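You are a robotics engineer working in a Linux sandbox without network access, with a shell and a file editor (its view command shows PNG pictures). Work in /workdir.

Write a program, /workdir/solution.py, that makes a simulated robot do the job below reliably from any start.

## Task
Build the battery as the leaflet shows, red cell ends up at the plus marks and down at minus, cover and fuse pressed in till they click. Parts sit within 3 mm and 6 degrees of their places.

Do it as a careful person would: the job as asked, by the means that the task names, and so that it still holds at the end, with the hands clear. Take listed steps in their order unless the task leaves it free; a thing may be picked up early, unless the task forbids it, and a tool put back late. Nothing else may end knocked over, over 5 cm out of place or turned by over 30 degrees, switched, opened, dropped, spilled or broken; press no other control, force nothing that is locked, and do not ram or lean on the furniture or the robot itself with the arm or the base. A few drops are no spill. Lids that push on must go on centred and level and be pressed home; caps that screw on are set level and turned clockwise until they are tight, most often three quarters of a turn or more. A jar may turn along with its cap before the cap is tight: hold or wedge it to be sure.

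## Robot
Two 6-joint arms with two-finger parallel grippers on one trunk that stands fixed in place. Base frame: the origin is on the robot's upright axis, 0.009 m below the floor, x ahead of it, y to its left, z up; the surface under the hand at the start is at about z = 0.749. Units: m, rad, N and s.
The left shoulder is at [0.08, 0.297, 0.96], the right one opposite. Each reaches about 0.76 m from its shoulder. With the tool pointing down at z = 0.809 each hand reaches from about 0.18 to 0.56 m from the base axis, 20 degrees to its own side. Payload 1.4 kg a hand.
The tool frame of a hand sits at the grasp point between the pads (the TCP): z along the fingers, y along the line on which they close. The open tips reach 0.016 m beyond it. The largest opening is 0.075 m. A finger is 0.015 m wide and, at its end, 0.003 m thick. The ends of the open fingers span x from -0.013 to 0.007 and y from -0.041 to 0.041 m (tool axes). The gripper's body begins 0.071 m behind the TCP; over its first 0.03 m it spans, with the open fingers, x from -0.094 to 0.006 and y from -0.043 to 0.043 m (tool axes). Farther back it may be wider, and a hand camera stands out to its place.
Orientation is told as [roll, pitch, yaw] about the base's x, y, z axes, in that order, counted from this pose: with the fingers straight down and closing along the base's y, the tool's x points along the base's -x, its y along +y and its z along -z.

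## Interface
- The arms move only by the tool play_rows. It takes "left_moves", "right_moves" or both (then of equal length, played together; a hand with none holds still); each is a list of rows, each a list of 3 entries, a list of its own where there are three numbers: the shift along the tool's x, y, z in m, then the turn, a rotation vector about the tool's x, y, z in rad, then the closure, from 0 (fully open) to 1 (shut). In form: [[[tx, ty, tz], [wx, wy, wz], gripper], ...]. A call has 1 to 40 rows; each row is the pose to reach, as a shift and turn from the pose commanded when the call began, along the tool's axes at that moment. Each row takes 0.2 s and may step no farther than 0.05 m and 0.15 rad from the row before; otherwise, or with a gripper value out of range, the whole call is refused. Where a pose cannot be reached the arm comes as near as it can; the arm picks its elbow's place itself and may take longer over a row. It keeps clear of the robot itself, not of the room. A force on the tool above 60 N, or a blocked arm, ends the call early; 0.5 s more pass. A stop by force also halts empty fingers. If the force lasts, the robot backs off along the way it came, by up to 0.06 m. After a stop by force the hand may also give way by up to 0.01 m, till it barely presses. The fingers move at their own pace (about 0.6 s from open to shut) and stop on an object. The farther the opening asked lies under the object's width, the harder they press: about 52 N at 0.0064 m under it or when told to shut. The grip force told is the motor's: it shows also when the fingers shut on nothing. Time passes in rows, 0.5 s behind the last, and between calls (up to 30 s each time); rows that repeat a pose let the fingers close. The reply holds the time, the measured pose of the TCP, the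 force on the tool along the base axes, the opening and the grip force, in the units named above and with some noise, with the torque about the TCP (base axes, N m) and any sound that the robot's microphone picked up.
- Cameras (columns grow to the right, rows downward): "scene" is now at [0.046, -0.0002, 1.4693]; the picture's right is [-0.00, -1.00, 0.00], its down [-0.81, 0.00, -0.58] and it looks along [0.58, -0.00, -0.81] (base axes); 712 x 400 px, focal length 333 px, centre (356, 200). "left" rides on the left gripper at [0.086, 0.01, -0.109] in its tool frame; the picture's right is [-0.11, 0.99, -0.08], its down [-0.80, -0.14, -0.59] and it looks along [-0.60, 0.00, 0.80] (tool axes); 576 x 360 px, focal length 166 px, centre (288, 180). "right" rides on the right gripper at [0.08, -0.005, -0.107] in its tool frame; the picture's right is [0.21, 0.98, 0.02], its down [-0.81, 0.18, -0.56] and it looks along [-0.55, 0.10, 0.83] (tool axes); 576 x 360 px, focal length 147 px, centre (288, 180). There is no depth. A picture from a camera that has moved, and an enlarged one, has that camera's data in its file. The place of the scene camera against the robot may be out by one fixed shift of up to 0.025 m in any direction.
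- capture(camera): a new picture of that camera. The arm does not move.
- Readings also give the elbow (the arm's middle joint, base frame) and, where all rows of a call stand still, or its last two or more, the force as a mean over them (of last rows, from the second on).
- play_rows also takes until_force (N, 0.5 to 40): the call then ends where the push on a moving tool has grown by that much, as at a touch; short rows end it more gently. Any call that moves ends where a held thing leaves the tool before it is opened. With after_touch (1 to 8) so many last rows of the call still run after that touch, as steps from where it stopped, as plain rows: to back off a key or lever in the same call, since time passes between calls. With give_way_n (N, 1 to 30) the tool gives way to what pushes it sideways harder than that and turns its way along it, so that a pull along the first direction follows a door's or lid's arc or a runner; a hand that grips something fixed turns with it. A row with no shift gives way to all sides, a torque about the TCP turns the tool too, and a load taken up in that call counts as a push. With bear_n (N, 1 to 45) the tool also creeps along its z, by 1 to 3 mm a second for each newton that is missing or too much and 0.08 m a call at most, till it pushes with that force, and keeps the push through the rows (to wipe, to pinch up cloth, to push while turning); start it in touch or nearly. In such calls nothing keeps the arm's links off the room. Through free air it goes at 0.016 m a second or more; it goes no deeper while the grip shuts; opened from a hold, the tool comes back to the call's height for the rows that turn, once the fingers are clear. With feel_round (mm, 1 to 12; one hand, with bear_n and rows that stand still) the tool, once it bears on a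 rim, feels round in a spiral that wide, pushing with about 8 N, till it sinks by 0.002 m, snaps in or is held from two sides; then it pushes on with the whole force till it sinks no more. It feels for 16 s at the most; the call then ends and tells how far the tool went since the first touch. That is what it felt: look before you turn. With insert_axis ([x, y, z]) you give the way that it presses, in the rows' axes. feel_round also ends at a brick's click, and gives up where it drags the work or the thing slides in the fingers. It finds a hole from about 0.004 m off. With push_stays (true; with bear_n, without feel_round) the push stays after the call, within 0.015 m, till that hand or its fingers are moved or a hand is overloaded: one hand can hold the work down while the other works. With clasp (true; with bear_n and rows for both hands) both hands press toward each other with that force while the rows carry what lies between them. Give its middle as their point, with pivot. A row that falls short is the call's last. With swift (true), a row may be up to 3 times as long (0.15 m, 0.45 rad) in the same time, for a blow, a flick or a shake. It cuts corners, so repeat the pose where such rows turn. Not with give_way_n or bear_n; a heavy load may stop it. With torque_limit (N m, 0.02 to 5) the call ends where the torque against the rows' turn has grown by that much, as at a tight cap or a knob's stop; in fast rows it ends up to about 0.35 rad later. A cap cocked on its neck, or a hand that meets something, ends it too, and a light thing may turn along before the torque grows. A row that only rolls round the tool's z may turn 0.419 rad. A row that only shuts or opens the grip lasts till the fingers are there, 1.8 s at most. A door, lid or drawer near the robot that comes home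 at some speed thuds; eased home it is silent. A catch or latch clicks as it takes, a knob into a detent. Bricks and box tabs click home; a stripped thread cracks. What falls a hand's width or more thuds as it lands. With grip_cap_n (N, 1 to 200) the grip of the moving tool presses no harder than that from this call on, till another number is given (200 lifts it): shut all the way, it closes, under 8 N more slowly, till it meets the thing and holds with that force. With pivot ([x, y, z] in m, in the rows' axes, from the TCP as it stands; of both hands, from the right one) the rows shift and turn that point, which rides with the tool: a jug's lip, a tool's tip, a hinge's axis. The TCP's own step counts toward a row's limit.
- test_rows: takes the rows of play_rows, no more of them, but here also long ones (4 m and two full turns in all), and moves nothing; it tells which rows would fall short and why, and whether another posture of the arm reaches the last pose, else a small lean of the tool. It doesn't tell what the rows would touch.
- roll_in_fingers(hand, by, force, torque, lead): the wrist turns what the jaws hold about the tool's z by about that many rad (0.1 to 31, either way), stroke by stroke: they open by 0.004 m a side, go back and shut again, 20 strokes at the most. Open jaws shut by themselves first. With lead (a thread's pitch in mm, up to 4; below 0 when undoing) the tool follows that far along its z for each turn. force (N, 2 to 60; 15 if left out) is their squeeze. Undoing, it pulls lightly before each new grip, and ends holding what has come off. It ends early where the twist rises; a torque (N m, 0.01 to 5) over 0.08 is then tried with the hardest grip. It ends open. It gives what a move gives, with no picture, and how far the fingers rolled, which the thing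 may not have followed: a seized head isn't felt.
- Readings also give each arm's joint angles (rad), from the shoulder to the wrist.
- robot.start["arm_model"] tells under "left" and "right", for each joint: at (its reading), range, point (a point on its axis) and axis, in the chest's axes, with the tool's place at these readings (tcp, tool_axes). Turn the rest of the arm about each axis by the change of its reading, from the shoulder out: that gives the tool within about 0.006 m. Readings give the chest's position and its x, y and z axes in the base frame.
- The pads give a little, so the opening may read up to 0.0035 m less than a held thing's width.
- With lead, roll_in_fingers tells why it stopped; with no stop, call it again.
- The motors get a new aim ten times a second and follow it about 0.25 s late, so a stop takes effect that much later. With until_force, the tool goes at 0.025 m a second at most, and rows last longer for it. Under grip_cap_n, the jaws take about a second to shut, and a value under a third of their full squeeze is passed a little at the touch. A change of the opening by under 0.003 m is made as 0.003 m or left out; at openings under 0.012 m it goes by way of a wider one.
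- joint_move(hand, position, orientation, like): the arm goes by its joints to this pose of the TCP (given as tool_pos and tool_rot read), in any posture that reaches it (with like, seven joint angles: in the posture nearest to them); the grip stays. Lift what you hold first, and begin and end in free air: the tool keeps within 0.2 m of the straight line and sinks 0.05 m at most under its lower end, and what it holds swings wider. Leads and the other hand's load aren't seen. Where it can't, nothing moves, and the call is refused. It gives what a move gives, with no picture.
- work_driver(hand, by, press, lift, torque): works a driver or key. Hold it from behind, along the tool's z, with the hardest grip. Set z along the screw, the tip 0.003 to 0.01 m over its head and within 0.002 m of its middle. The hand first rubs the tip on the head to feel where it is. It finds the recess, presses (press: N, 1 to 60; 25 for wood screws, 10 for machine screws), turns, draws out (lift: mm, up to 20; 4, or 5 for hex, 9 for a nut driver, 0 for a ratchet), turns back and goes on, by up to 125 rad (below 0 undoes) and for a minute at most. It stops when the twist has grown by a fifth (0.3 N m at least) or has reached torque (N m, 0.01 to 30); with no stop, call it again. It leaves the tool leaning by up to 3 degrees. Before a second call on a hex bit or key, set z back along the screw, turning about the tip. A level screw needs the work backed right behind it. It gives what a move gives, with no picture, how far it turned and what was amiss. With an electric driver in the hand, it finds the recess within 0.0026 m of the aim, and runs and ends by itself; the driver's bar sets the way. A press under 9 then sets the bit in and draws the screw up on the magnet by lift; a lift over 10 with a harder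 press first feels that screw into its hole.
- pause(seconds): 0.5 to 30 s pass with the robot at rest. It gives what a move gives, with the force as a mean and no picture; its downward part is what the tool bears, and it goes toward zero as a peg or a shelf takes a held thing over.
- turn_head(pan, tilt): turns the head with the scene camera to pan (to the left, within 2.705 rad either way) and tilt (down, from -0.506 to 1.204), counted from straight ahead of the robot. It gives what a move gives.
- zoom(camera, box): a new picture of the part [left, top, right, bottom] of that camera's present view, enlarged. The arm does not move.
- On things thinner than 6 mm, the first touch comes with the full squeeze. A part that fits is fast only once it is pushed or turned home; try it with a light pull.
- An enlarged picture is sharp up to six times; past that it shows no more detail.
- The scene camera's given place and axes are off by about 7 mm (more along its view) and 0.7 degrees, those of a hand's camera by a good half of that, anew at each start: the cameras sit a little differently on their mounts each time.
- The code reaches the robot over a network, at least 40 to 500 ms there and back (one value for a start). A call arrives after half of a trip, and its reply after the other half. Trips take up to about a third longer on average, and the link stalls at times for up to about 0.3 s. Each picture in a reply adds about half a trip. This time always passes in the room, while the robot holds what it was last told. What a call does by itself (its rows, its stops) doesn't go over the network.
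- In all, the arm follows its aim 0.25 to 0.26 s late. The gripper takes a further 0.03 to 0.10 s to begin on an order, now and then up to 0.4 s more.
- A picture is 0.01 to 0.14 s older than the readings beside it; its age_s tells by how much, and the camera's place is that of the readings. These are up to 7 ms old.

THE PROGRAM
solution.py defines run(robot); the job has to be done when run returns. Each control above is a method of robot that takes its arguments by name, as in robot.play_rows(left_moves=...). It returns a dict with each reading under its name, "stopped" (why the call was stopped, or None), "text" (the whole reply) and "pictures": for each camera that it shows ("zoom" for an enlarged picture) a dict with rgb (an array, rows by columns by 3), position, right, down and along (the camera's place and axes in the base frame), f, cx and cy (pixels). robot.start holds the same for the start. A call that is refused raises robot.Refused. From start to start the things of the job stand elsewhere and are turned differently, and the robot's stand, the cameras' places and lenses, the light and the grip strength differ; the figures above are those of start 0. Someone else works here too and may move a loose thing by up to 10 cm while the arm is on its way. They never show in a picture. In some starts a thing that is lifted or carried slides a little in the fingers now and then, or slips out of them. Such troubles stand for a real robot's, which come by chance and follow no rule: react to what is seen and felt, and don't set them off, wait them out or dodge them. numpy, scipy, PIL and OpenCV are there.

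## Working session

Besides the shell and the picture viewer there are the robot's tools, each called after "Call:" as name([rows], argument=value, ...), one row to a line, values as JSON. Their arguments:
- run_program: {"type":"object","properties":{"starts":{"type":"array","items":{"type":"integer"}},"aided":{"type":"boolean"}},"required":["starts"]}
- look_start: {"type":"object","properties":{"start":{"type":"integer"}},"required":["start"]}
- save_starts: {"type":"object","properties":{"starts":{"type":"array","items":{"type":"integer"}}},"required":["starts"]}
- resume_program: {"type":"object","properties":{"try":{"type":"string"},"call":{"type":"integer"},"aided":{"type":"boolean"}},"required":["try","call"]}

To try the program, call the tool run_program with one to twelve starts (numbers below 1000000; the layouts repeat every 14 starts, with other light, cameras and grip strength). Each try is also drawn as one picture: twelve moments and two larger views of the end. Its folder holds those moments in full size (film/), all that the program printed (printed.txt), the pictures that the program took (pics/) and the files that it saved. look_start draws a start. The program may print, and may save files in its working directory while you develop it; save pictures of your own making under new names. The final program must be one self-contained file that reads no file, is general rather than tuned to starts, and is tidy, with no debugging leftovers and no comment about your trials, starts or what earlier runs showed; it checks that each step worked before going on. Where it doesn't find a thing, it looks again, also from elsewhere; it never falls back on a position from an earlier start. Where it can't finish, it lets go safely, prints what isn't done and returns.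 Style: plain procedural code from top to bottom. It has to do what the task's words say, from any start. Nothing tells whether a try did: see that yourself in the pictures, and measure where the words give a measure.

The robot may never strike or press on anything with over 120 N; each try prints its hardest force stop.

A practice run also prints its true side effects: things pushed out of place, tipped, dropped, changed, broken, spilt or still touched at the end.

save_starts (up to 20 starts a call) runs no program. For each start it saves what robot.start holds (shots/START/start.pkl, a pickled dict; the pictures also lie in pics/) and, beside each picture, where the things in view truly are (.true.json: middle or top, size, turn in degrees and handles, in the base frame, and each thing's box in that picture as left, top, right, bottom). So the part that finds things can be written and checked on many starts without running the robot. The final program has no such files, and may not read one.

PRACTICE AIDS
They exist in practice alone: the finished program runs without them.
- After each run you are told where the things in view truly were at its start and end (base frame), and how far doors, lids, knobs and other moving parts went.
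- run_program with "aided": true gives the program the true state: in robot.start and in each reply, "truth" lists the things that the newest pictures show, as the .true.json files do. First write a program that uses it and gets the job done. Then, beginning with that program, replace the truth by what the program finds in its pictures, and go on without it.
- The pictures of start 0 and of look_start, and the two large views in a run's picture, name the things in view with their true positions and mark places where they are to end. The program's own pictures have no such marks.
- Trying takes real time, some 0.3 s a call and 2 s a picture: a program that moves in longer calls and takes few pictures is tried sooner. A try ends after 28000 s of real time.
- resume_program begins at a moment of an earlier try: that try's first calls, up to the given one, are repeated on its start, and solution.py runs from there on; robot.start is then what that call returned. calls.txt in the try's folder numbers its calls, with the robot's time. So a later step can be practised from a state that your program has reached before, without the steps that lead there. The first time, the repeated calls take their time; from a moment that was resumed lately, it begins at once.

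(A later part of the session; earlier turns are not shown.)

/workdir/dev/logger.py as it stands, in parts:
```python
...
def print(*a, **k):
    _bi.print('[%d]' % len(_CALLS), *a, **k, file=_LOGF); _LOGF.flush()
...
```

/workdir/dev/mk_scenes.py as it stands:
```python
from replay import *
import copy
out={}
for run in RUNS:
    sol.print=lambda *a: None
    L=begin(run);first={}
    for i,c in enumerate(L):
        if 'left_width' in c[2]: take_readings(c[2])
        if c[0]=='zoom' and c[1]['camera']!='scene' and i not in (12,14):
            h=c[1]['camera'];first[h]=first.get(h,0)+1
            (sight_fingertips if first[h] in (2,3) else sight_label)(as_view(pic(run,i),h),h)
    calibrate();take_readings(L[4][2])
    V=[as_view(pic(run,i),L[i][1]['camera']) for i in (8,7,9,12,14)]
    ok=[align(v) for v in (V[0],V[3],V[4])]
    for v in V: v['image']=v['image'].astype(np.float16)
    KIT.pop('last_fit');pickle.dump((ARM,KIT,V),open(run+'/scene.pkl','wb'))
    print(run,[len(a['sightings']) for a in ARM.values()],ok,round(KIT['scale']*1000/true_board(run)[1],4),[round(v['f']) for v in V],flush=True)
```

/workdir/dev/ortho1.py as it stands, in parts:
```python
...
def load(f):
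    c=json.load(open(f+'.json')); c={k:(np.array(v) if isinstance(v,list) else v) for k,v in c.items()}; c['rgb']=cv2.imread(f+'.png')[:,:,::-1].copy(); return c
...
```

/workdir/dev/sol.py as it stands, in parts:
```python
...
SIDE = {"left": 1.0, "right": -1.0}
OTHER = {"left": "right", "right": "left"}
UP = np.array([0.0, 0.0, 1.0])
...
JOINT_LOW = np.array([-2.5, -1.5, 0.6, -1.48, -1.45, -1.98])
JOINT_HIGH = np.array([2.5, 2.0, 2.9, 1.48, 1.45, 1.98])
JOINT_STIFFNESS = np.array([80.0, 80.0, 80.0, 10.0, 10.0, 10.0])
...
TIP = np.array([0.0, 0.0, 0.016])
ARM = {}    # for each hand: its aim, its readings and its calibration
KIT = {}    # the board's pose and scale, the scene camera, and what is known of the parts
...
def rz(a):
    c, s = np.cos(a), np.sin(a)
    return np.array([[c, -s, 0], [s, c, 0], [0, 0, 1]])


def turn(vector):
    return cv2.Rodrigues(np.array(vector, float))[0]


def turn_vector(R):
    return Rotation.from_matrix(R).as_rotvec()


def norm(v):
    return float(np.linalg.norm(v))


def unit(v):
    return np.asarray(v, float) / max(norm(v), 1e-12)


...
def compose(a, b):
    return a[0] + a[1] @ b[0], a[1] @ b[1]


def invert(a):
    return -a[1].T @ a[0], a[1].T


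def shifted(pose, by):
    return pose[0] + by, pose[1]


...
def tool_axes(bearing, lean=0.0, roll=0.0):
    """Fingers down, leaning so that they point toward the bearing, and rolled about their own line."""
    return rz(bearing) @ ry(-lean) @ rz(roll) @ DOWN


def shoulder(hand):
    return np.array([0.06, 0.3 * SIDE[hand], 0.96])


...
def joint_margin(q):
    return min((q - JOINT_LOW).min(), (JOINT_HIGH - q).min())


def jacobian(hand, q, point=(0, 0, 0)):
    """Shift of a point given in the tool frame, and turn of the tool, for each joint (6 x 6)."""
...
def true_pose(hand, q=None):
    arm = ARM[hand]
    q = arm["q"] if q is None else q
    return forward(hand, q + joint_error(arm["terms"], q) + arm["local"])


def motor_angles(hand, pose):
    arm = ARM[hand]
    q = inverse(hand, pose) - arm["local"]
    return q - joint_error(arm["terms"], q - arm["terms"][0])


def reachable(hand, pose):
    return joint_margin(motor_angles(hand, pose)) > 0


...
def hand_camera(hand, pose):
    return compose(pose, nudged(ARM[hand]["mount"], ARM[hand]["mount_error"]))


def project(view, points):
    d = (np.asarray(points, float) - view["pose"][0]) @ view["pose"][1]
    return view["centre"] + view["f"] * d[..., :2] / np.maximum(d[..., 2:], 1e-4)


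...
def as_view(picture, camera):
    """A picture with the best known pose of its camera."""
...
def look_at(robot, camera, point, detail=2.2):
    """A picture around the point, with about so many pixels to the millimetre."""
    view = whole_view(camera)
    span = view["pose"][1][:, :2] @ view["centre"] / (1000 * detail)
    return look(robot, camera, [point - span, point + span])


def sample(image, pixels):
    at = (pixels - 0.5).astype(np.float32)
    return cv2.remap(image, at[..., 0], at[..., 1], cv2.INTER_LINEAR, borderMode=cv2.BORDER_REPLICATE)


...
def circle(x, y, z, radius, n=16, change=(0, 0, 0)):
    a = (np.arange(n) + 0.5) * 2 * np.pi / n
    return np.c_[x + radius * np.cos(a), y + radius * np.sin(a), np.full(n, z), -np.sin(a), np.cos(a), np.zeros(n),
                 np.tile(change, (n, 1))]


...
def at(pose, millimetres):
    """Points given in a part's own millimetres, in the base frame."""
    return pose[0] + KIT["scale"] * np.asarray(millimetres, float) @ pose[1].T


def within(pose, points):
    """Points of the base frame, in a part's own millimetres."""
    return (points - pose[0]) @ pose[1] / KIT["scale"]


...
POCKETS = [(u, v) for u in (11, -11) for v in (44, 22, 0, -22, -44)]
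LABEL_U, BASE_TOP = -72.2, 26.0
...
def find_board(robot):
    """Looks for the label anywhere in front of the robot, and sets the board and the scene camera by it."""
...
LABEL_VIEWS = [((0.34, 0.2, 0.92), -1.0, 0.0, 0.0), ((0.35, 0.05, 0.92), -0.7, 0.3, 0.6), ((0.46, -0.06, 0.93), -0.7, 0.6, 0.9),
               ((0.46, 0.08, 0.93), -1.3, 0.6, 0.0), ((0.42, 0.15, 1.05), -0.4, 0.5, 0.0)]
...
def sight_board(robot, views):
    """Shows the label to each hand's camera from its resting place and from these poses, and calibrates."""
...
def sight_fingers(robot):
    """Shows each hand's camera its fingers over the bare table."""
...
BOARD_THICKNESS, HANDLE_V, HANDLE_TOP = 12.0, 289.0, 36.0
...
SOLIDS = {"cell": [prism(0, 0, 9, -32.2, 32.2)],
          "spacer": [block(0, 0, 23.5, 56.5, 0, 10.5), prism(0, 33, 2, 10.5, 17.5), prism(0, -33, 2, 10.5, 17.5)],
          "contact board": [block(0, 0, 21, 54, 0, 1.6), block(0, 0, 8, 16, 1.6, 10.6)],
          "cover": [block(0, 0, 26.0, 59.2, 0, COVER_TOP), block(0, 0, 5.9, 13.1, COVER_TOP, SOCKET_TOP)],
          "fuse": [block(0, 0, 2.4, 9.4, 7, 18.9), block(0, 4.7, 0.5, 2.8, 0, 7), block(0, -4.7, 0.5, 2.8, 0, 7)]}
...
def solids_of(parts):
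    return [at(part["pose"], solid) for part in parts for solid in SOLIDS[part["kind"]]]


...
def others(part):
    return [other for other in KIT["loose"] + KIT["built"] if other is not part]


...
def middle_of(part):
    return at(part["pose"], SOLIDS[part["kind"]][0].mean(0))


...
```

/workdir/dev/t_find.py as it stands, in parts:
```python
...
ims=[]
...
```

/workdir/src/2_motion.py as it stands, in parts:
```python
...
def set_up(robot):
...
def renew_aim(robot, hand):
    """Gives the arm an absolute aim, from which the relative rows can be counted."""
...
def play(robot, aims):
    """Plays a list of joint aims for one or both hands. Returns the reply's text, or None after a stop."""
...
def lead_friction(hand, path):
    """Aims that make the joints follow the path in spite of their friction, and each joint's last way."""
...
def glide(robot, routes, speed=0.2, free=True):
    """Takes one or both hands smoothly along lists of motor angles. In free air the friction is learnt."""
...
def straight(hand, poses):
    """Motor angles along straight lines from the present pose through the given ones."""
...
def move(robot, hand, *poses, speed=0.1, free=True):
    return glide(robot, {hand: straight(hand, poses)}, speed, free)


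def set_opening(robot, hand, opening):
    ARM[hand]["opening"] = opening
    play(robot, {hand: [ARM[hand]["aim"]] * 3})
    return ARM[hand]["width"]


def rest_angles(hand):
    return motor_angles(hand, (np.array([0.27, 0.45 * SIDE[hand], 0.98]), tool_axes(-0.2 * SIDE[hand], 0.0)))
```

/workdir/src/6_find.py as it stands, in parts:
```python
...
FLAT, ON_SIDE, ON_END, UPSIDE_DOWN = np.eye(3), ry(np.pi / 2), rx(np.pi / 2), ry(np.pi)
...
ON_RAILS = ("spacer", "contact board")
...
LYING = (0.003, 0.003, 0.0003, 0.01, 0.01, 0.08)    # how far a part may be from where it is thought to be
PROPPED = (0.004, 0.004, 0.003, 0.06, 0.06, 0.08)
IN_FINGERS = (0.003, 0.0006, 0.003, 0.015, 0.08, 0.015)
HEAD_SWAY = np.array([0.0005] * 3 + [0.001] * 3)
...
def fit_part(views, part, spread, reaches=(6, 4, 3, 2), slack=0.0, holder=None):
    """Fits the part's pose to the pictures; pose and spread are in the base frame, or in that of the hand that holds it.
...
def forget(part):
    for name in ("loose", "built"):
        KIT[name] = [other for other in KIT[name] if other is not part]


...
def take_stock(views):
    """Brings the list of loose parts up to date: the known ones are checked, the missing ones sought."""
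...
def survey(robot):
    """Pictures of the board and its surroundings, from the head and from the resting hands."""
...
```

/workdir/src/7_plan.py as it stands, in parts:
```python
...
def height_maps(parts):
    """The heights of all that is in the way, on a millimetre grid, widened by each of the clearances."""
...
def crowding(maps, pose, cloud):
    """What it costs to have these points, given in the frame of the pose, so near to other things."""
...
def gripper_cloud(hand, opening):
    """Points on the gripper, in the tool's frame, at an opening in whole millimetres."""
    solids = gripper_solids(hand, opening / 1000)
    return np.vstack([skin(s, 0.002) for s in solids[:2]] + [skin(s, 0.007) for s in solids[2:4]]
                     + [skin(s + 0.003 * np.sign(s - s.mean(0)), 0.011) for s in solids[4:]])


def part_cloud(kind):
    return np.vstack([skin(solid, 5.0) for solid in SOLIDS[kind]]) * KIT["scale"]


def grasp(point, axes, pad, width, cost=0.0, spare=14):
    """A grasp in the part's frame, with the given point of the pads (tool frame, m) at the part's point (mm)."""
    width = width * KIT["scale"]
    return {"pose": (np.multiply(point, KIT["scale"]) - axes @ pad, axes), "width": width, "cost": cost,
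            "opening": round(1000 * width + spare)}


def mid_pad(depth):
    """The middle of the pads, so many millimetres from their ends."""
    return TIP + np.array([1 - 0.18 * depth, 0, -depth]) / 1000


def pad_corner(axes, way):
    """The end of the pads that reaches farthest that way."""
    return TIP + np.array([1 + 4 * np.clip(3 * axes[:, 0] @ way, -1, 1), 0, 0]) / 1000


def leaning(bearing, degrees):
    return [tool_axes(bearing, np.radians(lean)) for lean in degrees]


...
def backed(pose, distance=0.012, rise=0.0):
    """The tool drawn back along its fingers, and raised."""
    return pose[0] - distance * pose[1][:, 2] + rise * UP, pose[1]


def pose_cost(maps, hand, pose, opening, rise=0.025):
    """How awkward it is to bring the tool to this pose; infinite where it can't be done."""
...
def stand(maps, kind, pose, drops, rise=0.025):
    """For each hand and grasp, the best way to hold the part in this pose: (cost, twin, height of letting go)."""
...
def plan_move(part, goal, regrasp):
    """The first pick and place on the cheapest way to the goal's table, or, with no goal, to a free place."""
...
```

View /workdir/a.png

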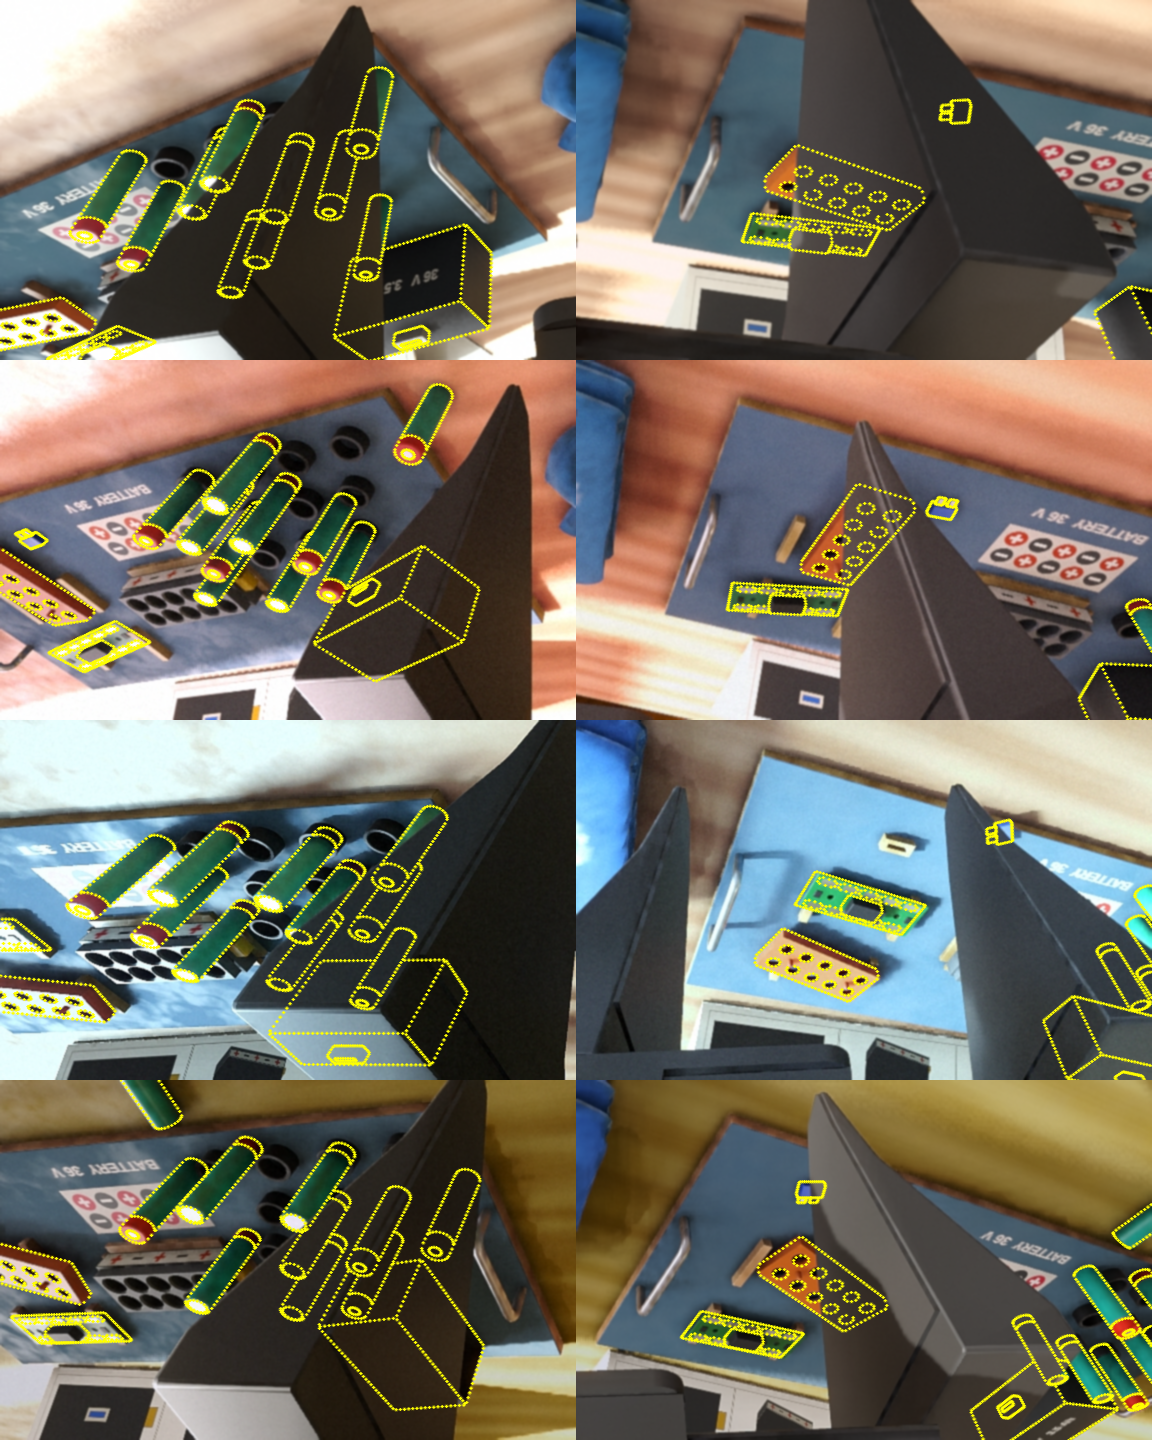

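```bash
cd /workdir && python3 - <<'E'
s=open('src/2_motion.py').read()
a=s.index('def rest_angles')
s=s[:a]+'''def rest_pose(hand):
    """Beside the board, with the hand's camera looking over it from under the fingers."""
    return np.array([0.31, 0.44 * SIDE[hand], 0.99]), tool_axes(-0.65 * SIDE[hand], 0.62)


def rest_angles(hand):
    return motor_angles(hand, rest_pose(hand))


def shortfall(hand, goal, points):
    """What points of the tool lack of their places at the goal, and how each joint moves them."""
    p, R = true_pose(hand)
    return goal[0] - p + points @ (goal[1] - R).T, np.array([jacobian(hand, ARM[hand]["q"], point)[:3] for point in points])


def trim(robot, hand, goal, points, tolerance):
    """Turns the wrist till a swing of the shoulder alone would bring the points to the goal. Gives the miss that is left.

    Small moves of all joints at once are not precise; the wrist's alone are.
    """
    for attempt in range(8):
        miss, J = shortfall(hand, goal, points)
        swing = J[:, :2, 1] / J[:, 2, 1].mean()
        miss = (miss[:, :2] - swing * miss[:, 2].mean()).ravel() / np.sqrt(len(points))
        J = (J[:, :2, 3:] - swing[..., None] * J[:, 2, 3:].mean(0)).reshape(-1, 3) / np.sqrt(len(points))
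        step = np.linalg.solve(J.T @ J + np.diag([1e-4, 1e-4, 2e-4]), J.T @ miss)
        step = np.sign(step) * np.maximum(np.abs(step), 0.0031) * (np.abs(step) * np.linalg.norm(J, axis=0) > 0.5 * tolerance)
        print("trim", hand, round(norm(miss) * 1000, 2), (step * 1000).round(1), (ARM[hand]["q"] * 1000).round(1))  # DEV
        if norm(miss) < tolerance * (1 + 0.1 * attempt) or attempt == 7 or not step.any():
            return norm(miss)
        path = [ARM[hand]["q"], ARM[hand]["q"] + np.r_[0, 0, 0, step]]
        if play(robot, {hand: lead_friction(hand, path)[0]}) is None:
            return np.inf


def strain(hand, force, point=TIP):
    """How far the joints' aims must lie ahead for the point of the tool to push with this force."""
    return jacobian(hand, ARM[hand]["q"], point)[:3].T @ force / JOINT_STIFFNESS


def bear(robot, hand, force, point=TIP, rub=0.0):
    """Pushes down with so many newtons, rubbing round with a sideways force if asked. Gives the reply's text."""
    arm = ARM[hand]
    aim = arm["q"] - arm["sag"] + strain(hand, -force * UP, point)
    aims = list(np.linspace(arm["aim"], aim, 5)[1:])
    if rub:
        aims += [aim + rub * min(1, (20 - k) / 6) * (strain(hand, rz(k)[:, 0], point) + [0, 0, 0, 0, 0, 0.02 * np.sin(0.6 * k)]) for k in range(21)]
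    return play(robot, {hand: aims})


'''
open('src/2_motion.py','w').write(s)
E
cat > src/8_handle.py <<'E'
# ---------------------------------------------------------------- taking and putting

# For each kind: the height (mm) of its origin when built in, how much higher it begins to engage,
# and how much higher it clears all that is built before it.
SEATS = {"cell": (37.0, 21.5, 65.0), "spacer": (61.5, 8.0, 8.0), "contact board": (72.0, 7.0, 7.0),
         "cover": (17.5, 54.5, 66.0), "fuse": (88.0, 7.0, 7.0)}
FINGERTIPS = TIP + [[0, -0.01, 0], [0, 0.01, 0]]


def lifted(hand, pose, height):
    """Motor angles for the pose raised to this height, with the tool leaning outward as far as that needs."""
    axis = unit(np.cross(pose[0] - shoulder(hand), UP))
    tries = [motor_angles(hand, (np.r_[pose[0][:2], height], turn(lean * axis) @ pose[1])) for lean in np.arange(0, 0.8, 0.03)]
    return np.clip(next((q for q in tries if joint_margin(q) > 0), max(tries, key=joint_margin)), JOINT_LOW, JOINT_HIGH)


def route_to(hand, end, held=None):
    """Motor angles up from where the hand is, across above everything, and down to the end pose."""
    start, maps = true_pose(hand), height_maps(others(held))
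    cloud = gripper_cloud(hand, 5 * round(200 * ARM[hand]["width"]))
    if held:
        cloud = np.vstack([cloud, held["grip"][0] + part_cloud(held["kind"]) @ held["grip"][1].T])
    for height in np.arange(min(start[0][2], end[0][2], 0.99), 1.0, 0.01):
        across = np.linspace(*[lifted(hand, pose, max(height, pose[0][2])) for pose in (start, end)], 30)
        if not any(crowding(maps, shifted(true_pose(hand, q), -0.018 * UP), cloud) for q in across):
            break
    up, down = [[lifted(hand, pose, z) for z in np.arange(pose[0][2], height, 0.015)] for pose in (start, end)]
    return up[1:] + list(across) + down[::-1]


def travel(robot, hand, end, held=None):
    return glide(robot, {hand: route_to(hand, end, held)}, 0.12 if held else 0.17)


def go_to_rest(robot, *hands):
    glide(robot, {hand: route_to(hand, rest_pose(hand)) for hand in hands}, 0.17)
    for hand in hands:
        ARM[hand]["local"] = np.zeros(6)


def refit(views, part, spread, holder=None):
    """Brings the part's pose and the arms' calibration into line with the pictures. Tells if the part is there."""
    before = part["pose"], {hand: arm["local"] for hand, arm in ARM.items()}
    for reaches in ((12, 6, 4), (4, 3, 2, 2)):
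        pose, corrections, met, missed = fit_part(views, part, spread, reaches, 1.0, holder)
        for view in views:
            if view["camera"] in ARM:
                ARM[view["camera"]]["local"] = ARM[view["camera"]]["local"] + corrections[view["camera"]]
                view["pose"] = hand_camera(view["camera"], true_pose(view["camera"], view["q"]))
        part["pose"] = compose(true_pose(holder), pose) if holder else pose
    dev_fit(views, part, before, met, missed, holder)  # DEV
    if met < max(20, 0.8 * missed):
        part["pose"] = before[0]
        for hand, arm in ARM.items():
            arm["local"] = before[1][hand]
        return False
    if holder:
        part["grip"] = pose
    return True


def measure_held(robot, hand, part, focus):
    views = [look_at(robot, camera, focus) for camera in ("scene", OTHER[hand], hand)]
    part["pose"] = compose(true_pose(hand), part["grip"])
    return refit(views, part, IN_FINGERS, hand)


def holding(hand, hold):
    return -0.0045 < ARM[hand]["width"] - hold["width"] < 0.003


def swing_to(hand, goal, points):
    """Motor angles after the swing of the shoulder that brings the points to their height at the goal."""
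    miss, J = shortfall(hand, goal, points)
    return ARM[hand]["q"] + [0, miss[:, 2].mean() / J[:, 2, 1].mean(), 0, 0, 0, 0]


def take(robot, plan):
    """Picks the part up as planned. Tells if it is in the fingers."""
    hand, part, hold = plan["hand"], plan["part"], plan["grasp"]
    part["pose"] = plan["from"]
    ARM[hand].update(opening=hold["opening"] / 1000, local=np.zeros(6))
    inside = hold["width"] < 0.005
    if not travel(robot, hand, backed(compose(part["pose"], hold["pose"]), 0.035 if inside else 0.012, 0 if inside else 0.02)):
        return False
    views = [look_at(robot, camera, middle_of(part)) for camera in ("scene", hand)]
    if not refit(views, part, PROPPED if part["kind"] in ON_RAILS or part.get("propped") else LYING):
        print("The", part["kind"], "is not where it was.")
        return False
    goal = compose(part["pose"], hold["pose"])
    if not move(robot, hand, backed(goal, 0.012, 0.004), shifted(goal, 0.004 * UP), speed=0.05):
        return False
    trim(robot, hand, goal, FINGERTIPS, 0.0012)
    glide(robot, {hand: [swing_to(hand, goal, FINGERTIPS)]}, 0.02, False)
    print("at grasp", (compose(invert(goal), true_pose(hand))[0] * 1000).round(1))  # DEV
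    set_opening(robot, hand, 0.0)
    part["grip"] = compose(invert(true_pose(hand)), part["pose"])
    nominal = invert(hold["pose"])
    part["grip"] = np.where([1, 0, 1], part["grip"][0], nominal[0]), nominal[1]
    print("gripped", ARM[hand]["width"], round(hold["width"], 4), (compose(invert(goal), true_pose(hand))[0] * 1000).round(1))  # DEV
    if holding(hand, hold) and move(robot, hand, shifted(true_pose(hand), 0.022 * UP), speed=0.05, free=False) and holding(hand, hold):
        return True
    print("The", part["kind"], "was not gripped.")
    let_go(robot, hand, hold)
    return False


def let_go(robot, hand, hold):
    bear(robot, hand, 0)
    set_opening(robot, hand, hold["opening"] / 1000)
    pose = backed(true_pose(hand), 0.035 if hold["width"] < 0.005 else 0.012)
    move(robot, hand, pose, shifted(pose, 0.02 * UP), speed=0.05, free=False)


def lowest_points(part, pose):
    """Points of the held part, in the tool's frame, that lead the way as it is lowered to the pose."""
    points = np.vstack(SOLIDS[part["kind"]])
    heights = points @ pose[1][2]
    points = points[heights < heights.min() + 1]
    return at(part["grip"], points.mean(0, keepdims=True) if part["kind"] == "cell" else points[np.argsort(points @ [0.1, 1, 0.1])[[0, -1]]])


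def tool_for(hand, part, pose):
    """The tool's pose that has the held part at this pose."""
    return compose(pose, invert(part["grip"]))


def put_down(robot, plan):
    """Sets the held part on a free place."""
    hand, part = plan["hand"], plan["part"]
    if travel(robot, hand, shifted(tool_for(hand, part, plan["to"]), 0.02 * UP), part) and holding(hand, plan["grasp"]):
        measure_held(robot, hand, part, plan["to"][0] + 0.02 * UP)
        goal = tool_for(hand, part, plan["to"])
        move(robot, hand, shifted(goal, 0.012 * UP), shifted(goal, (plan["drop"] or -0.005) * UP), speed=0.03, free=False)
    let_go(robot, hand, plan["grasp"])
    part.update(pose=plan["to"], propped=False)


def insert(robot, plan):
    """Brings the held part over its seat and lowers it in. Tells if it went in."""
    hand, part, seat = plan["hand"], plan["part"], plan["to"]
    _, entry, clear = np.multiply(SEATS[part["kind"]], KIT["scale"])
    focus = seat[0] + entry * UP
    if not travel(robot, hand, shifted(tool_for(hand, part, seat), (clear + 0.018) * UP), part) or not holding(hand, plan["grasp"]):
        return False
    if not measure_held(robot, hand, part, focus):
        return False
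    for attempt in range(4):
        goal = tool_for(hand, part, seat)
        height = true_pose(hand)[0][2]
        route = [lifted(hand, goal, z) for z in np.linspace(max(height - 0.005, goal[0][2] + entry + 0.008), goal[0][2] + entry + 0.006, 6)]
        if not glide(robot, {hand: route}, 0.05) or not holding(hand, plan["grasp"]):
            return False
        measure_held(robot, hand, part, focus)
        goal, points = tool_for(hand, part, seat), lowest_points(part, seat)
        trim(robot, hand, shifted(goal, entry * UP), points, 0.0005)
        glide(robot, {hand: [swing_to(hand, shifted(goal, (entry - 0.003) * UP), points)]}, 0.02, False)
        print("entering", (shortfall(hand, shifted(goal, entry * UP), points)[0].mean(0) * 1000).round(1))  # DEV
        move(robot, hand, shifted(goal, (plan["drop"] or -0.004) * UP), speed=0.03, free=False)
        for force in (3, 6):
            print("lowered", (shortfall(hand, goal, points)[0].mean(0) * 1000).round(1), plan["drop"])  # DEV
            if -shortfall(hand, goal, points)[0][:, 2].mean() > plan["drop"] + 0.003:
                bear(robot, hand, force, points.mean(0), 1.5)
        left = -shortfall(hand, goal, points)[0][:, 2].mean()
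        if left < max(entry / 2, plan["drop"] + 0.003):
            return True
        print("The", part["kind"], "did not go in; trying again.")
        move(robot, hand, shifted(true_pose(hand), (entry + 0.014 - left) * UP), speed=0.04, free=False)
        measure_held(robot, hand, part, focus)
    return False


def press_home(robot, part, most):
    """Presses on the middle of the part's top with the shut fingers, harder and harder. Tells if it clicked."""
    maps = height_maps(others(None))

    def top():
        return np.r_[part["pose"][0][:2], np.vstack(solids_of([part]))[:, 2].max()]

    ways = []
    for hand, lean, bearing in itertools.product(SIDE, np.radians(np.arange(0, 41, 5)), np.radians(np.arange(-90, 91, 15))):
        R = KIT["board"][1] @ tool_axes(bearing, lean)
        pad = pad_corner(R, -UP)
        ways.append((pose_cost(maps, hand, (top() + 0.002 * UP - R @ pad, R), 0), hand, R, pad))
    cost, hand, R, pad = min(ways, key=lambda way: way[0])
    ARM[hand].update(opening=0.0, local=np.zeros(6))
    if cost == np.inf or not travel(robot, hand, (top() + 0.02 * UP - R @ pad, R)):
        return False
    refit([look_at(robot, camera, top()) for camera in ("scene", hand)], part, STANDING_PROUD)
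    goal = top() - R @ pad, R
    move(robot, hand, shifted(goal, 0.006 * UP), speed=0.04)
    trim(robot, hand, goal, pad[None], 0.0006)
    glide(robot, {hand: [swing_to(hand, shifted(goal, -0.002 * UP), pad[None])]}, 0.02, False)
    text = ""
    for force in np.arange(5, most + 1, 5):
        text = bear(robot, hand, force, pad)
        print("press", force, (shortfall(hand, goal, pad[None])[0][0] * 1000).round(1), ARM[hand]["force"], text and text[-150:])  # DEV
        if text is None or "click" in text:
            break
    bear(robot, hand, 0)
    move(robot, hand, shifted(true_pose(hand), 0.03 * UP), speed=0.06, free=False)
    go_to_rest(robot, hand)
    return text is not None and "click" in text


def slide_board(robot, goal, tolerance):
    """Takes the board by both handles and slides it to the goal."""
    maps, grips = height_maps(others(None)), {}
    for hand, side in SIDE.items():
        holds = [grasp((u, side * HANDLE_V, HANDLE_TOP - 4), R, mid_pad(8), 8)["pose"] for u in (-30, 0, 30) for R in leaning(0, range(0, 45, 5))]
        costs = [pose_cost(maps, hand, compose(KIT["board"], hold), 26) + (0 if reachable(hand, compose(goal, hold)) else np.inf) for hold in holds]
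        if min(costs) == np.inf:
            return False
        grips[hand] = compose(KIT["board"], holds[np.argmin(costs)])
        ARM[hand].update(opening=0.026, local=np.zeros(6))
    arrived = (glide(robot, {hand: route_to(hand, shifted(grips[hand], 0.04 * UP)) for hand in SIDE}, 0.17)
               and glide(robot, {hand: straight(hand, [grips[hand]]) for hand in SIDE}, 0.05))
    if arrived and all(0.003 < set_opening(robot, hand, 0.0) < 0.012 for hand in SIDE):
        ends = {hand: compose(goal, compose(invert(KIT["board"]), true_pose(hand))) for hand in SIDE}
        force = 0.0
        for _ in range(50):
            left = {hand: (ends[hand][0] - true_pose(hand)[0]) * [1, 1, 0] for hand in SIDE}
            far = max(map(norm, left.values()))
            print("slide", [(d * 1000).round(1) for d in left.values()], round(force, 1))  # DEV
            if far < tolerance or force > 20:
                break
            step, aims = min(0.02, 0.7 * far), {}
            for hand, arm in ARM.items():
                q = motor_angles(hand, shifted(ends[hand], left[hand] * (step / far - 1)))
                aims[hand] = list(np.linspace(arm["aim"], q - arm["sag"] + strain(hand, force * left[hand] / far), 5)[1:])
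            if play(robot, aims) is None:
                break
            gone = far - max(norm((ends[hand][0] - true_pose(hand)[0])[:2]) for hand in SIDE)
            force += (1.5 if far > 0.02 else 0.6) * np.clip(0.8 - gone / step, -1, 1)
        play(robot, {hand: list(np.linspace(arm["aim"], arm["q"] - arm["sag"], 5)) for hand, arm in ARM.items()})
    for hand in SIDE:
        set_opening(robot, hand, 0.026)
    glide(robot, {hand: straight(hand, [shifted(true_pose(hand), 0.045 * UP)]) for hand in SIDE}, 0.05, False)
    go_to_rest(robot, *SIDE)
    return find_board(robot)


E
python3 - <<'E'
s=open('/workdir/src/6_find.py').read()
s=s.replace("IN_FINGERS =","STANDING_PROUD = (0.0007, 0.0007, 0.006, 0.02, 0.02, 0.015)\nIN_FINGERS =")
open('/workdir/src/6_find.py','w').write(s)
E
cat >> dev/logger.py <<'E'
def dev_fit(views, part, before, met, missed, holder, tag=''):
    m, shown, hits = KIT['last_fit']; ims = {}; k = 0; stats = []
    for v, o, _ in m:
        im = ims.setdefault(v['camera'], (255 * (v['image'][:, :, ::-1] / 255) ** .7).astype(np.uint8).copy())
        for p, s, h in zip(project(v, o[:, :3]), shown[k:], hits[k:]):
            if s: im[int(p[1]), int(p[0])] = (0, 255, 255) if h else (255, 0, 255)
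        stats.append(f"{v['camera'][0]}{hits[k:k+len(o)].sum()}/{shown[k:k+len(o)].sum()}"); k += len(o)
    cv2.imwrite('fit%03d%s.jpg' % (len(_CALLS), tag), np.hstack([im[20:380, 68:644] if im.shape[0] > 360 else im for im in ims.values()]), [1, 95])
    d = compose(invert(before[0]), part['pose'])
    extra = ('grip change', ((compose(invert(true_pose(holder)), part['pose'])[0] - part['grip'][0]) * 1000).round(1)) if holder else ()
    print('fit', part['kind'], *stats, 'moved', ((part['pose'][0] - before[0][0]) * 1000).round(1), np.degrees(turn_vector(d[1])).round(1), *extra, (ARM[views[-1]['camera']]['local'] * 1000).round())
def dev_save(name):
    _pickle.dump((ARM, {k: v for k, v in KIT.items() if k != 'last_fit'}), open('state%03d.pkl' % len(_CALLS), 'wb')); print('STATE', name)
def dev_load(path):
    a, k = _pickle.load(open(path, 'rb')); ARM.update(a); KIT.update(k)
E
cat > src/9_job.py <<'E'
# ---------------------------------------------------------------- the job

WORKING_DISTANCE = 0.39


def build_order(view):
    """The leaflet's steps as (kind, seat on the board): back row, then front row, each with its plus marks first."""
    redness = []
    for u, v in POCKETS:
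        r, g, _ = np.median(sample(view["image"], project(view, at(KIT["board"], circle(LABEL_U + u, v, 0.7, 7)[None, :, :3])))[0], axis=0)
        redness.append((r - g) / (r + g + 1))
    plus = [(k % 2 == 1) == (np.median(redness[1::2]) > np.median(redness[::2])) for k in range(len(POCKETS))]
    order = sorted(range(len(POCKETS)), key=lambda k: (-POCKETS[k][0], not plus[k]))
    return ([("cell", ((*POCKETS[k], SEATS["cell"][0]), FLAT if plus[k] else UPSIDE_DOWN)) for k in order]
            + [(kind, ((0, 0, SEATS[kind][0]), FLAT)) for kind in ("spacer", "contact board", "cover", "fuse")])


def seat_pose(seat):
    return at(KIT["board"], seat[0]), KIT["board"][1] @ seat[1]


def look_round(robot):
    views = survey(robot) or (find_board(robot) and survey(robot))
    if views:
        take_stock(views)
    return views


def plan_step(kind, seat):
    pose = seat_pose(seat)
    drops = [(0, 0), (0.006, 0.3), (0.013, 0.6)] if kind == "cell" else [(0, 0), (0.003, 1)]
    goal = stand(height_maps(others(None)), kind, pose, drops, SEATS[kind][1] * KIT["scale"] + 0.015)
    parts = [part for part in KIT["loose"] if part["kind"] == kind and (kind != "cell" or part["pose"][1][2, 2] * pose[1][2, 2] > -0.5)]
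    plans = list(filter(None, [plan_move(part, goal, False) for part in parts]))
    if not any(plan["cost"] < 9 for plan in plans):
        plans = filter(None, [plan_move(part, goal, True) for part in parts])
    return min(plans, key=lambda plan: plan["cost"], default=None)


def carry_out(robot, plan, seat=None):
    part = plan["part"]
    print("PLAN", part["kind"], plan["hand"], round(plan["cost"], 1), plan["last"], plan["drop"], round(plan["grasp"]["width"], 3), within(KIT["board"], plan["from"][0]).round(), within(KIT["board"], plan["to"][0]).round())  # DEV
    if take(robot, plan):
        if not plan["last"]:
            put_down(robot, plan)
        elif insert(robot, plan):
            let_go(robot, plan["hand"], plan["grasp"])
            forget(part)
            KIT["built"].append({"kind": part["kind"], "pose": plan["to"], "seat": seat})
        else:
            put_down(robot, dict(plan, to=plan["from"], drop=0))
    go_to_rest(robot, plan["hand"])


def start_up(robot):
    set_up(robot)
    for hand in SIDE:
        renew_aim(robot, hand)
    glide(robot, {hand: [rest_angles(hand)] for hand in SIDE})
    robot.turn_head(pan=-0.1, tilt=1.0)
    as_view(robot.capture(camera="scene")["pictures"]["scene"], "scene")
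    if not find_board(robot):
        return False
    sight_fingers(robot)
    sight_board(robot, LABEL_VIEWS)
    KIT["home"] = KIT["board"]
    return True


def draw_board_near(robot):
    for _ in range(4):
        look_round(robot)
        strays = [part for part in KIT["loose"] if np.all(np.abs(within(KIT["board"], middle_of(part))[:2] - (-300, 0)) < (160, 315))]
        plan = next(filter(None, (plan_move(part, None, True) for part in strays)), None)
        if plan is None:
            break
        carry_out(robot, plan)
    board = KIT["board"]
    slide_board(robot, shifted(board, board[1][:, 0] * (WORKING_DISTANCE - board[0][0])), 0.008)
    sight_board(robot, LABEL_VIEWS[-1:])


def build(robot, limit=40):
    for _ in range(limit):
        dev_save(len(KIT["built"]))  # DEV
        views = look_round(robot)
        steps = KIT.setdefault("steps", build_order(views[0]))
        if KIT["built"]:
            part = KIT["built"][-1]
            refit([views[0], *views[3:]], part, STANDING_PROUD)
            print("SEATED", part["kind"], (within(KIT["board"], part["pose"][0]) - part["seat"][0]).round(1))  # DEV
            if part["kind"] in ("cover", "fuse") and not part.get("pressed"):
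                part["pressed"] = True
                press_home(robot, part, 55)
                continue
        if len(KIT["built"]) == len(steps):
            return
        kind, seat = steps[len(KIT["built"])]
        plan = plan_step(kind, seat)
        if plan is None:
            return
        carry_out(robot, plan, seat)


def run(robot):
    start_up(robot)
    dev_save("start")  # DEV
    draw_board_near(robot)
    build(robot, 3)
E
./build.sh
```

```text
(no output)
```

Call:
run_program(starts=[0,5])

```text
start 0: the program ran to its end; ended at 302 s after 178 calls; force stops 0; side effects: pack board was pushed out of place; picture: runs/012_start0/film.png
truly, at the start (base frame, m): battery cell middle [0.455, 0.061, 0.795], turned -118.0 degrees; battery cell middle [0.459, 0.144, 0.795], turned 114.0 degrees; battery cell middle [0.44, 0.176, 0.795], turned 150.0 degrees; battery cell middle [0.445, 0.28, 0.795], turned -72.0 degrees; battery cell middle [0.497, 0.063, 0.795], turned 76.0 degrees; battery cell middle [0.485, 0.19, 0.795], turned 96.0 degrees; battery cell middle [0.496, 0.226, 0.795], turned -162.0 degrees; battery cell middle [0.558, 0.103, 0.795], turned 46.0 degrees; battery cell middle [0.53, 0.146, 0.795], turned -35.0 degrees; battery cell middle [0.579, 0.21, 0.795], turned -20.0 degrees; cell spacer middle [0.608, -0.187, 0.779], turned 86.0 degrees; contact board middle [0.688, -0.174, 0.776], turned 103.0 degrees; battery cover middle [0.673, 0.205, 0.802], turned 95.0 degrees; blade fuse middle [0.501, -0.153, 0.764], turned -149.0 degrees; blue t-shirt middle [0.507, 0.489, 0.781], its own corners (two of the hem, then the upper outer ends) [[0.431, 0.472, 0.751], [0.501, 0.491, 0.751], [0.57, 0.395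, 0.75], [0.444, 0.557, 0.75]], the middle of its top edge [0.594, 0.475, 0.754], 20% lying open; battery base middle [0.593, 0.003, 0.775], turned -83.0 degrees
truly, at the end (base frame, m): battery cell middle [0.265, 0.04, 0.795], turned -118.0 degrees; battery cell middle [0.27, 0.123, 0.795], turned 114.0 degrees; battery cell middle [0.25, 0.155, 0.795], turned 150.0 degrees; battery cell middle [0.255, 0.259, 0.795], turned -73.0 degrees; battery cell middle [0.418, -0.045, 0.8], turned 68.0 degrees; battery cell middle [0.296, 0.17, 0.795], turned 96.0 degrees; battery cell middle [0.307, 0.206, 0.795], turned -162.0 degrees; battery cell middle [0.368, 0.082, 0.795], turned 46.0 degrees; battery cell middle [0.41, 0.024, 0.8], turned -82.0 degrees; battery cell middle [0.412, 0.001, 0.8], turned -42.0 degrees; cell spacer middle [0.422, -0.208, 0.779], turned 87.0 degrees; contact board middle [0.501, -0.194, 0.776], turned 104.0 degrees; battery cover middle [0.485, 0.183, 0.802], turned 94.0 degrees; blade fuse middle [0.311, -0.173, 0.764], turned -150.0 degrees; blue t-shirt middle [0.507, 0.489, 0.781], its own corners (two of the hem, then the upper outer ends) [[0.431, 0.472, 0.751], [0.501, 0.491, 0.751], [0.57, 0.395, 0.75], [0.444, 0.557, 0.75]], the middle of its top edge [0.594, 0.475, 0.754], 20% lying open; folded blue t-shirt middle [0.614, -0.471, 0.801], turned -83.0 degrees
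real s 282 cpu 18

start 5: the program ran to its end; ended at 303 s after 169 calls; force stops 0; side effects: pack board was pushed out of place; picture: runs/012_start5/film.png
truly, at the start (base frame, m): battery cell middle [0.429, 0.009, 0.78], turned 83.0 degrees; battery cell middle [0.44, 0.082, 0.78], turned -64.0 degrees; battery cell middle [0.436, 0.133, 0.78], turned -143.0 degrees; battery cell middle [0.413, 0.173, 0.78], turned -73.0 degrees; battery cell middle [0.488, 0.059, 0.78], turned 146.0 degrees; battery cell middle [0.484, 0.111, 0.78], turned -34.0 degrees; battery cell middle [0.48, 0.162, 0.78], turned 14.0 degrees; battery cell middle [0.536, 0.037, 0.78], turned -11.0 degrees; battery cell middle [0.527, 0.117, 0.78], turned 50.0 degrees; battery cell middle [0.588, 0.095, 0.78], turned -177.0 degrees; cell spacer middle [0.559, -0.251, 0.764], turned -86.0 degrees; contact board middle [0.663, -0.247, 0.76], turned 127.0 degrees; battery cover middle [0.646, 0.14, 0.786], turned -72.0 degrees; blade fuse middle [0.45, -0.309, 0.749], turned -17.0 degrees; battery base middle [0.566, -0.064, 0.76], turned -86.0 degrees; battery kit board middle [0.566, -0.069, 0.758], turned -86.0 degrees
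truly, at the end (base frame, m): battery cell middle [0.413, -0.057, 0.784], turned 58.0 degrees; battery cell middle [0.412, -0.034, 0.784], turned -26.0 degrees; battery cell middle [0.274, 0.123, 0.78], turned -143.0 degrees; battery cell middle [0.251, 0.163, 0.78], turned -73.0 degrees; battery cell middle [0.417, -0.101, 0.784], turned 100.0 degrees; battery cell middle [0.322, 0.101, 0.78], turned -34.0 degrees; battery cell middle [0.319, 0.152, 0.78], turned 14.0 degrees; battery cell middle [0.374, 0.027, 0.78], turned -11.0 degrees; battery cell middle [0.365, 0.107, 0.78], turned 50.0 degrees; battery cell middle [0.426, 0.085, 0.78], turned -177.0 degrees; cell spacer middle [0.397, -0.261, 0.764], turned -86.0 degrees; contact board middle [0.501, -0.257, 0.76], turned 126.0 degrees; battery cover middle [0.484, 0.13, 0.786], turned -72.0 degrees; blade fuse middle [0.288, -0.319, 0.749], turned -17.0 degrees; blue t-shirt middle [0.503, 0.425, 0.765], its own corners (two of the hem, then the upper outer ends) [[0.426, 0.413, 0.735], [0.497, 0.428, 0.735], [0.561, 0.328, 0.735], [0.444, 0.497, 0.735]], the middle of its top edge [0.589, 0.407, 0.739], 20% lying open; folded blue t-shirt middle [0.564, -0.538, 0.786], turned -86.0 degrees
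real s 281 cpu 22
```

```bash
cd /workdir && grep -v glide runs/012_start0/log.txt | cut -c1-200; head -5 runs/012_start0/calls.txt | cut -c1-150
```

```text
[6] board 0.8810810810810811
[18] sight left 0.56
[20] sight left 0.87
[22] sight left 0.86
[24] sight left 0.85
[26] sight left 0.86
[28] sight left 0.22
[30] sight right 0.81
[32] sight right 0.86
[34] sight right 0.87
[36] sight right 0.86
[38] sight right 0.84
[40] sight right 0.77
[40] sighting errors [2. 2. 2. 2. 4. 2. 2. 1. 3. 3. 2.]
[40] calibrated [0.5932 0.0045 0.7575] 7.58 1.0374 [0.0064 0.0086 0.0005 0.0208]
[40] STATE start
[49] slide [array([-201.4,  -26.7,    0. ]), array([-201.4,  -26.7,    0. ])] 0.0
[50] slide [array([-200.2,  -26.8,   -0. ]), array([-200.1,  -24.1,   -0. ])] 1.1
[51] slide [array([-198.7,  -26.7,   -0. ]), array([-199.3,  -23.5,   -0. ])] 2.2
[52] slide [array([-197.9,  -26.6,   -0. ]), array([-197.9,  -23.4,   -0. ])] 3.3
[53] slide [array([-197.4,  -26.5,   -0. ]), array([-197.4,  -23.2,    0. ])] 4.5
[54] slide [array([-197.1,  -26.3,   -0. ]), array([-197. ,  -23.1,    0. ])] 5.7
[55] slide [array([-196.1,  -26.2,   -0. ]), array([-195.3,  -23. ,    0. ])] 6.8
[56] slide [array([-194.3,  -25.9,   -0. ]), array([-193.4,  -22.8,    0. ])] 7.9
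[57] slide [array([-187.8,  -25.4,   -0. ]), array([-185.8,  -21.9,    0. ])] 8.6
[58] slide [array([-177.7,  -24.6,   -0. ]), array([-174.8,  -21. ,    0. ])] 9.0
[59] slide [array([-163.2,  -23.6,   -0. ]), array([-158. ,  -19.6,   -0. ])] 9.1
[60] slide [array([-144.8,  -21.9,   -0. ]), array([-139.6,  -18.2,   -0. ])] 8.9
[61] slide [array([-125. ,  -20.2,   -0. ]), array([-119.8,  -16.4,   -0. ])] 8.7
[62] slide [array([-104. ,  -18.8,   -0. ]), array([-101.2,  -14.9,   -0. ])] 8.3
[63] slide [array([-84.9, -16.6,  -0. ]), array([-84.1, -13.3,  -0. ])] 8.0
[64] slide [array([-67.9, -14.3,  -0. ]), array([-65.5, -10.8,  -0. ])] 8.0
[65] slide [array([-51.4, -11.5,  -0. ]), array([-49.8,  -8.5,  -0. ])] 7.9
[66] slide [array([-32.9,  -8.7,  -0. ]), array([-32.8,  -5.5,  -0. ])] 7.7
[67] slide [array([-18.2,  -5.6,  -0. ]), array([-16.4,  -2.3,  -0. ])] 7.8
[68] slide [array([-9.8, -3.8, -0. ]), array([-10. ,  -0.9,  -0. ])] 7.9
[69] slide [array([-9.2, -3.6, -0. ]), array([-9.5, -1.1, -0. ])] 8.3
[70] slide [array([-7.8, -3.4, -0. ]), array([-7.8, -0.7, -0. ])] 8.7
[71] slide [array([-7.3, -3.3, -0. ]), array([-7.7, -0.8, -0. ])] 9.1
[72] slide [array([-6.8, -3. , -0. ]), array([-6.6, -0.7, -0. ])] 9.5
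[78] board 0.9029304029304029
[80] sight left 0.95
[82] sight left 0.37
[84] sight right 0.85
[86] sight right 0.92
[86] sighting errors [2. 2. 2. 2. 4. 2. 2. 2. 1. 3. 3. 2. 1. 2.]
[86] calibrated [ 0.4033 -0.0192  0.7583] 7.55 1.0374 [-0.0001 -0.0005  0.0008  0.0024]
[86] STATE 0
[91] PLAN cell left 2.3 True 0 0.019 [ 11. 205.  31.] [11. 22. 37.]
[94] fit cell s53/78 s12/18 l72/90 l35/35 moved [-1.2 -0.5  0.7] [-0.4  0.2 -0.6] [ 3.  2.  2. -9. 10. -1.]
[95] trim left 1.88 [-7.3 -0.  -0. ] [-326.3  418.7 1928.3  601.4    3.1  -40.6]
[96] trim left 1.02 [-4.  0. -0.] [-326.2  416.1 1929.   597.3    1.5  -42.3]
[97] at grasp [-0.2  0.1 -2.3]
[98] gripped 0.018 0.0187 [-0.2  0.3 -2.3]
[103] fit cell s49/60 s204/242 r39/56 r322/351 l58/74 l280/322 moved [-0.3  1.5 -0.3] [ 0.  -0.2  0.3] grip change [-0.6 -0.4  1.2] [ 2. -1.  4. -2.  0. -5.]
[107] fit cell s49/59 s191/231 r42/54 r307/339 l66/76 l288/303 moved [0.4 0.3 0.1] [ 0.3  0.2 -0.1] grip change [ 0.2  0.  -0.1] [ 1. -1.  4. -3. -4. -4.]
[107] trim left 2.57 [-8.3  3.1 -0. ] [-712.   808.9 1152.3  988.6   -4.   -44.5]
[108] trim left 1.4 [ 0.  -5.9  0. ] [-710.3  807.2 1153.1  979.8    6.9  -44.4]
[109] trim left 0.46 [-3.1 -3.1  0. ] [-710.8  806.3 1153.9  980.2    0.8  -44.9]
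[110] entering [ 1.1 -0.1  1.7]
[111] lowered [ 1.2 -0.4  1.3] 0
[111] lowered [ 1.2 -0.4  1.3] 0
[115] STATE 1
[120] fit cell s57/66 s471/511 l46/64 l235/298 r45/66 r374/431 moved [ 0.   0.1 -1.7] [-0.8 -0.1  0. ] [ 0.  2. -8.  4.  0. -2.]
[120] SEATED cell [ 0.   0.1 -1.6]
[120] PLAN cell right 2.3 True 0 0.019 [-86.  74.  31.] [ 11. -22.  37.]
[123] fit cell s45/75 s83/89 r63/90 r236/271 moved [-0.1  0.3  0.9] [-0.4 -0.5  0.2] [ 3.  3.  4. -3. 15.  5.]
[124] trim right 0.98 [-3.1  3.6 -0. ] [ 934.2  686.9 1488.3  792.1    2.7  135.1]
[125] at grasp [ 0.6  0.8 -0.4]
[126] gripped 0.0184 0.0187 [ 0.6  1.1 -0.4]
[131] fit cell s45/54 s165/207 l33/53 l271/274 r37/79 r229/278 moved [-1.   1.7  2.3] [-1.1 -1.3  0.3] grip change [ 0.2 -0.5  0.2] [ 6.  0. -2.  3.  9.  4.]
[135] fit cell s49/54 s157/199 l17/40 l264/269 r61/80 r229/268 moved [ 0.4 -0.2 -0.5] [0.5 0.4 0.2] grip change [0.  0.1 0.2] [ 3.  2. -3.  3.  4. -1.]
[135] trim right 1.83 [-4.5  4.9 -0. ] [ 601.3  743.1 1284.5  959.8  -53.   -56.8]
[136] trim right 2.06 [ 6.4  3.1 -0. ] [ 602.8  741.8 1284.3  948.9  -47.4  -55.5]
[137] trim right 1.11 [ 3.1 -3.1  0. ] [ 603.8  740.7 1286.   950.8  -40.2  -55.5]
[138] trim right 1.44 [-4.   3.1 -0. ] [ 603.9  741.  1285.8  958.1  -46.   -56.4]
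[139] trim right 2.68 [ 8.7 -0.   0. ] [ 604.1  741.8 1284.1  946.7  -41.6  -56.1]
[140] trim right 1.23 [-3.8  3.1 -0. ] [ 604.3  741.2 1284.9  958.7  -44.1  -57.1]
[141] trim right 1.15 [ 3.3 -3.1  0. ] [ 604.4  740.9 1285.6  951.   -39.3  -55.9]
[142] trim right 0.59 [ 3.1  3.1 -0. ] [ 604.3  741.  1285.7  953.2  -44.4  -57. ]
[143] entering [0.2 0.5 2.8]
[144] lowered [ 1.3 -1.   1.4] 0
[144] lowered [ 1.3 -1.   1.4] 0
[148] STATE 2
[153] fit cell s56/66 s461/507 l40/56 l326/375 r46/66 r358/417 moved [ 0.2 -0.2 -1.1] [-0.2 -0.1  0. ] [-2.  1. -7.  6. -1. -3.]
[153] SEATED cell [ 0.1 -0.2 -1.1]
[153] PLAN cell left 2.4 True 0 0.019 [-43. 149.  31.] [11. 44. 37.]
[156] fit cell s53/63 s193/221 l74/90 l288/306 moved [-0.8 -0.2  1. ] [ 0.4 -0.3  4.3] [ 2.  2. -3.  1.  1. -4.]
[157] trim left 2.31 [-9.  0.  0.] [-568.   364.7 2010.8  567.7   17.3   51. ]
[158] trim left 1.38 [-4.3  4.8  0. ] [-566.7  364.  2008.7  565.4   15.    48.3]
[159] trim left 0.81 [3.1 0.  0. ] [-566.6  364.  2008.9  558.3   17.3   48.3]
[160] at grasp [-1.1  0.7 -0.6]
[161] gripped 0.018 0.0187 [-1.   0.3 -0.5]
[166] fit cell s27/49 s204/248 r43/72 r260/301 l38/74 l316/357 moved [ 1.1  2.  -0.1] [-0.3  0.2 -0.2] grip change [ 0.2 -0.1  0.2] [ 3.  2. -3.  2. -8. -5.]
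[170] fit cell s25/47 s196/242 r28/50 r258/299 l42/82 l290/338 moved [0.1 0.4 1. ] [ 0.  -0.2  0.1] grip change [ 0.2  0.  -0.6] [  2.   1.  -3.   3. -10.  -4.]
[170] trim left 2.78 [-8.8 -3.1  0. ] [-700.   739.7 1282.7  970.6  137.4  743.8]
[171] trim left 1.39 [ 3.1  5.5 -0. ] [-697.1  736.7 1285.9  957.   134.8  744.7]
[172] trim left 0.13 [ 0. -0.  0.] [-698.   738.2 1282.5  961.3  138.7  742.2]
[173] entering [-0.2 -0.3  0.9]
[174] lowered [ 0.3 -1.   0.2] 0
[174] lowered [ 0.3 -1.   0.2] 0
1 0.9 s joint_move
2 1.8 s joint_move
3 5.8 s play_rows
4 7.1 s turn_head
5 7.3 s capture
```

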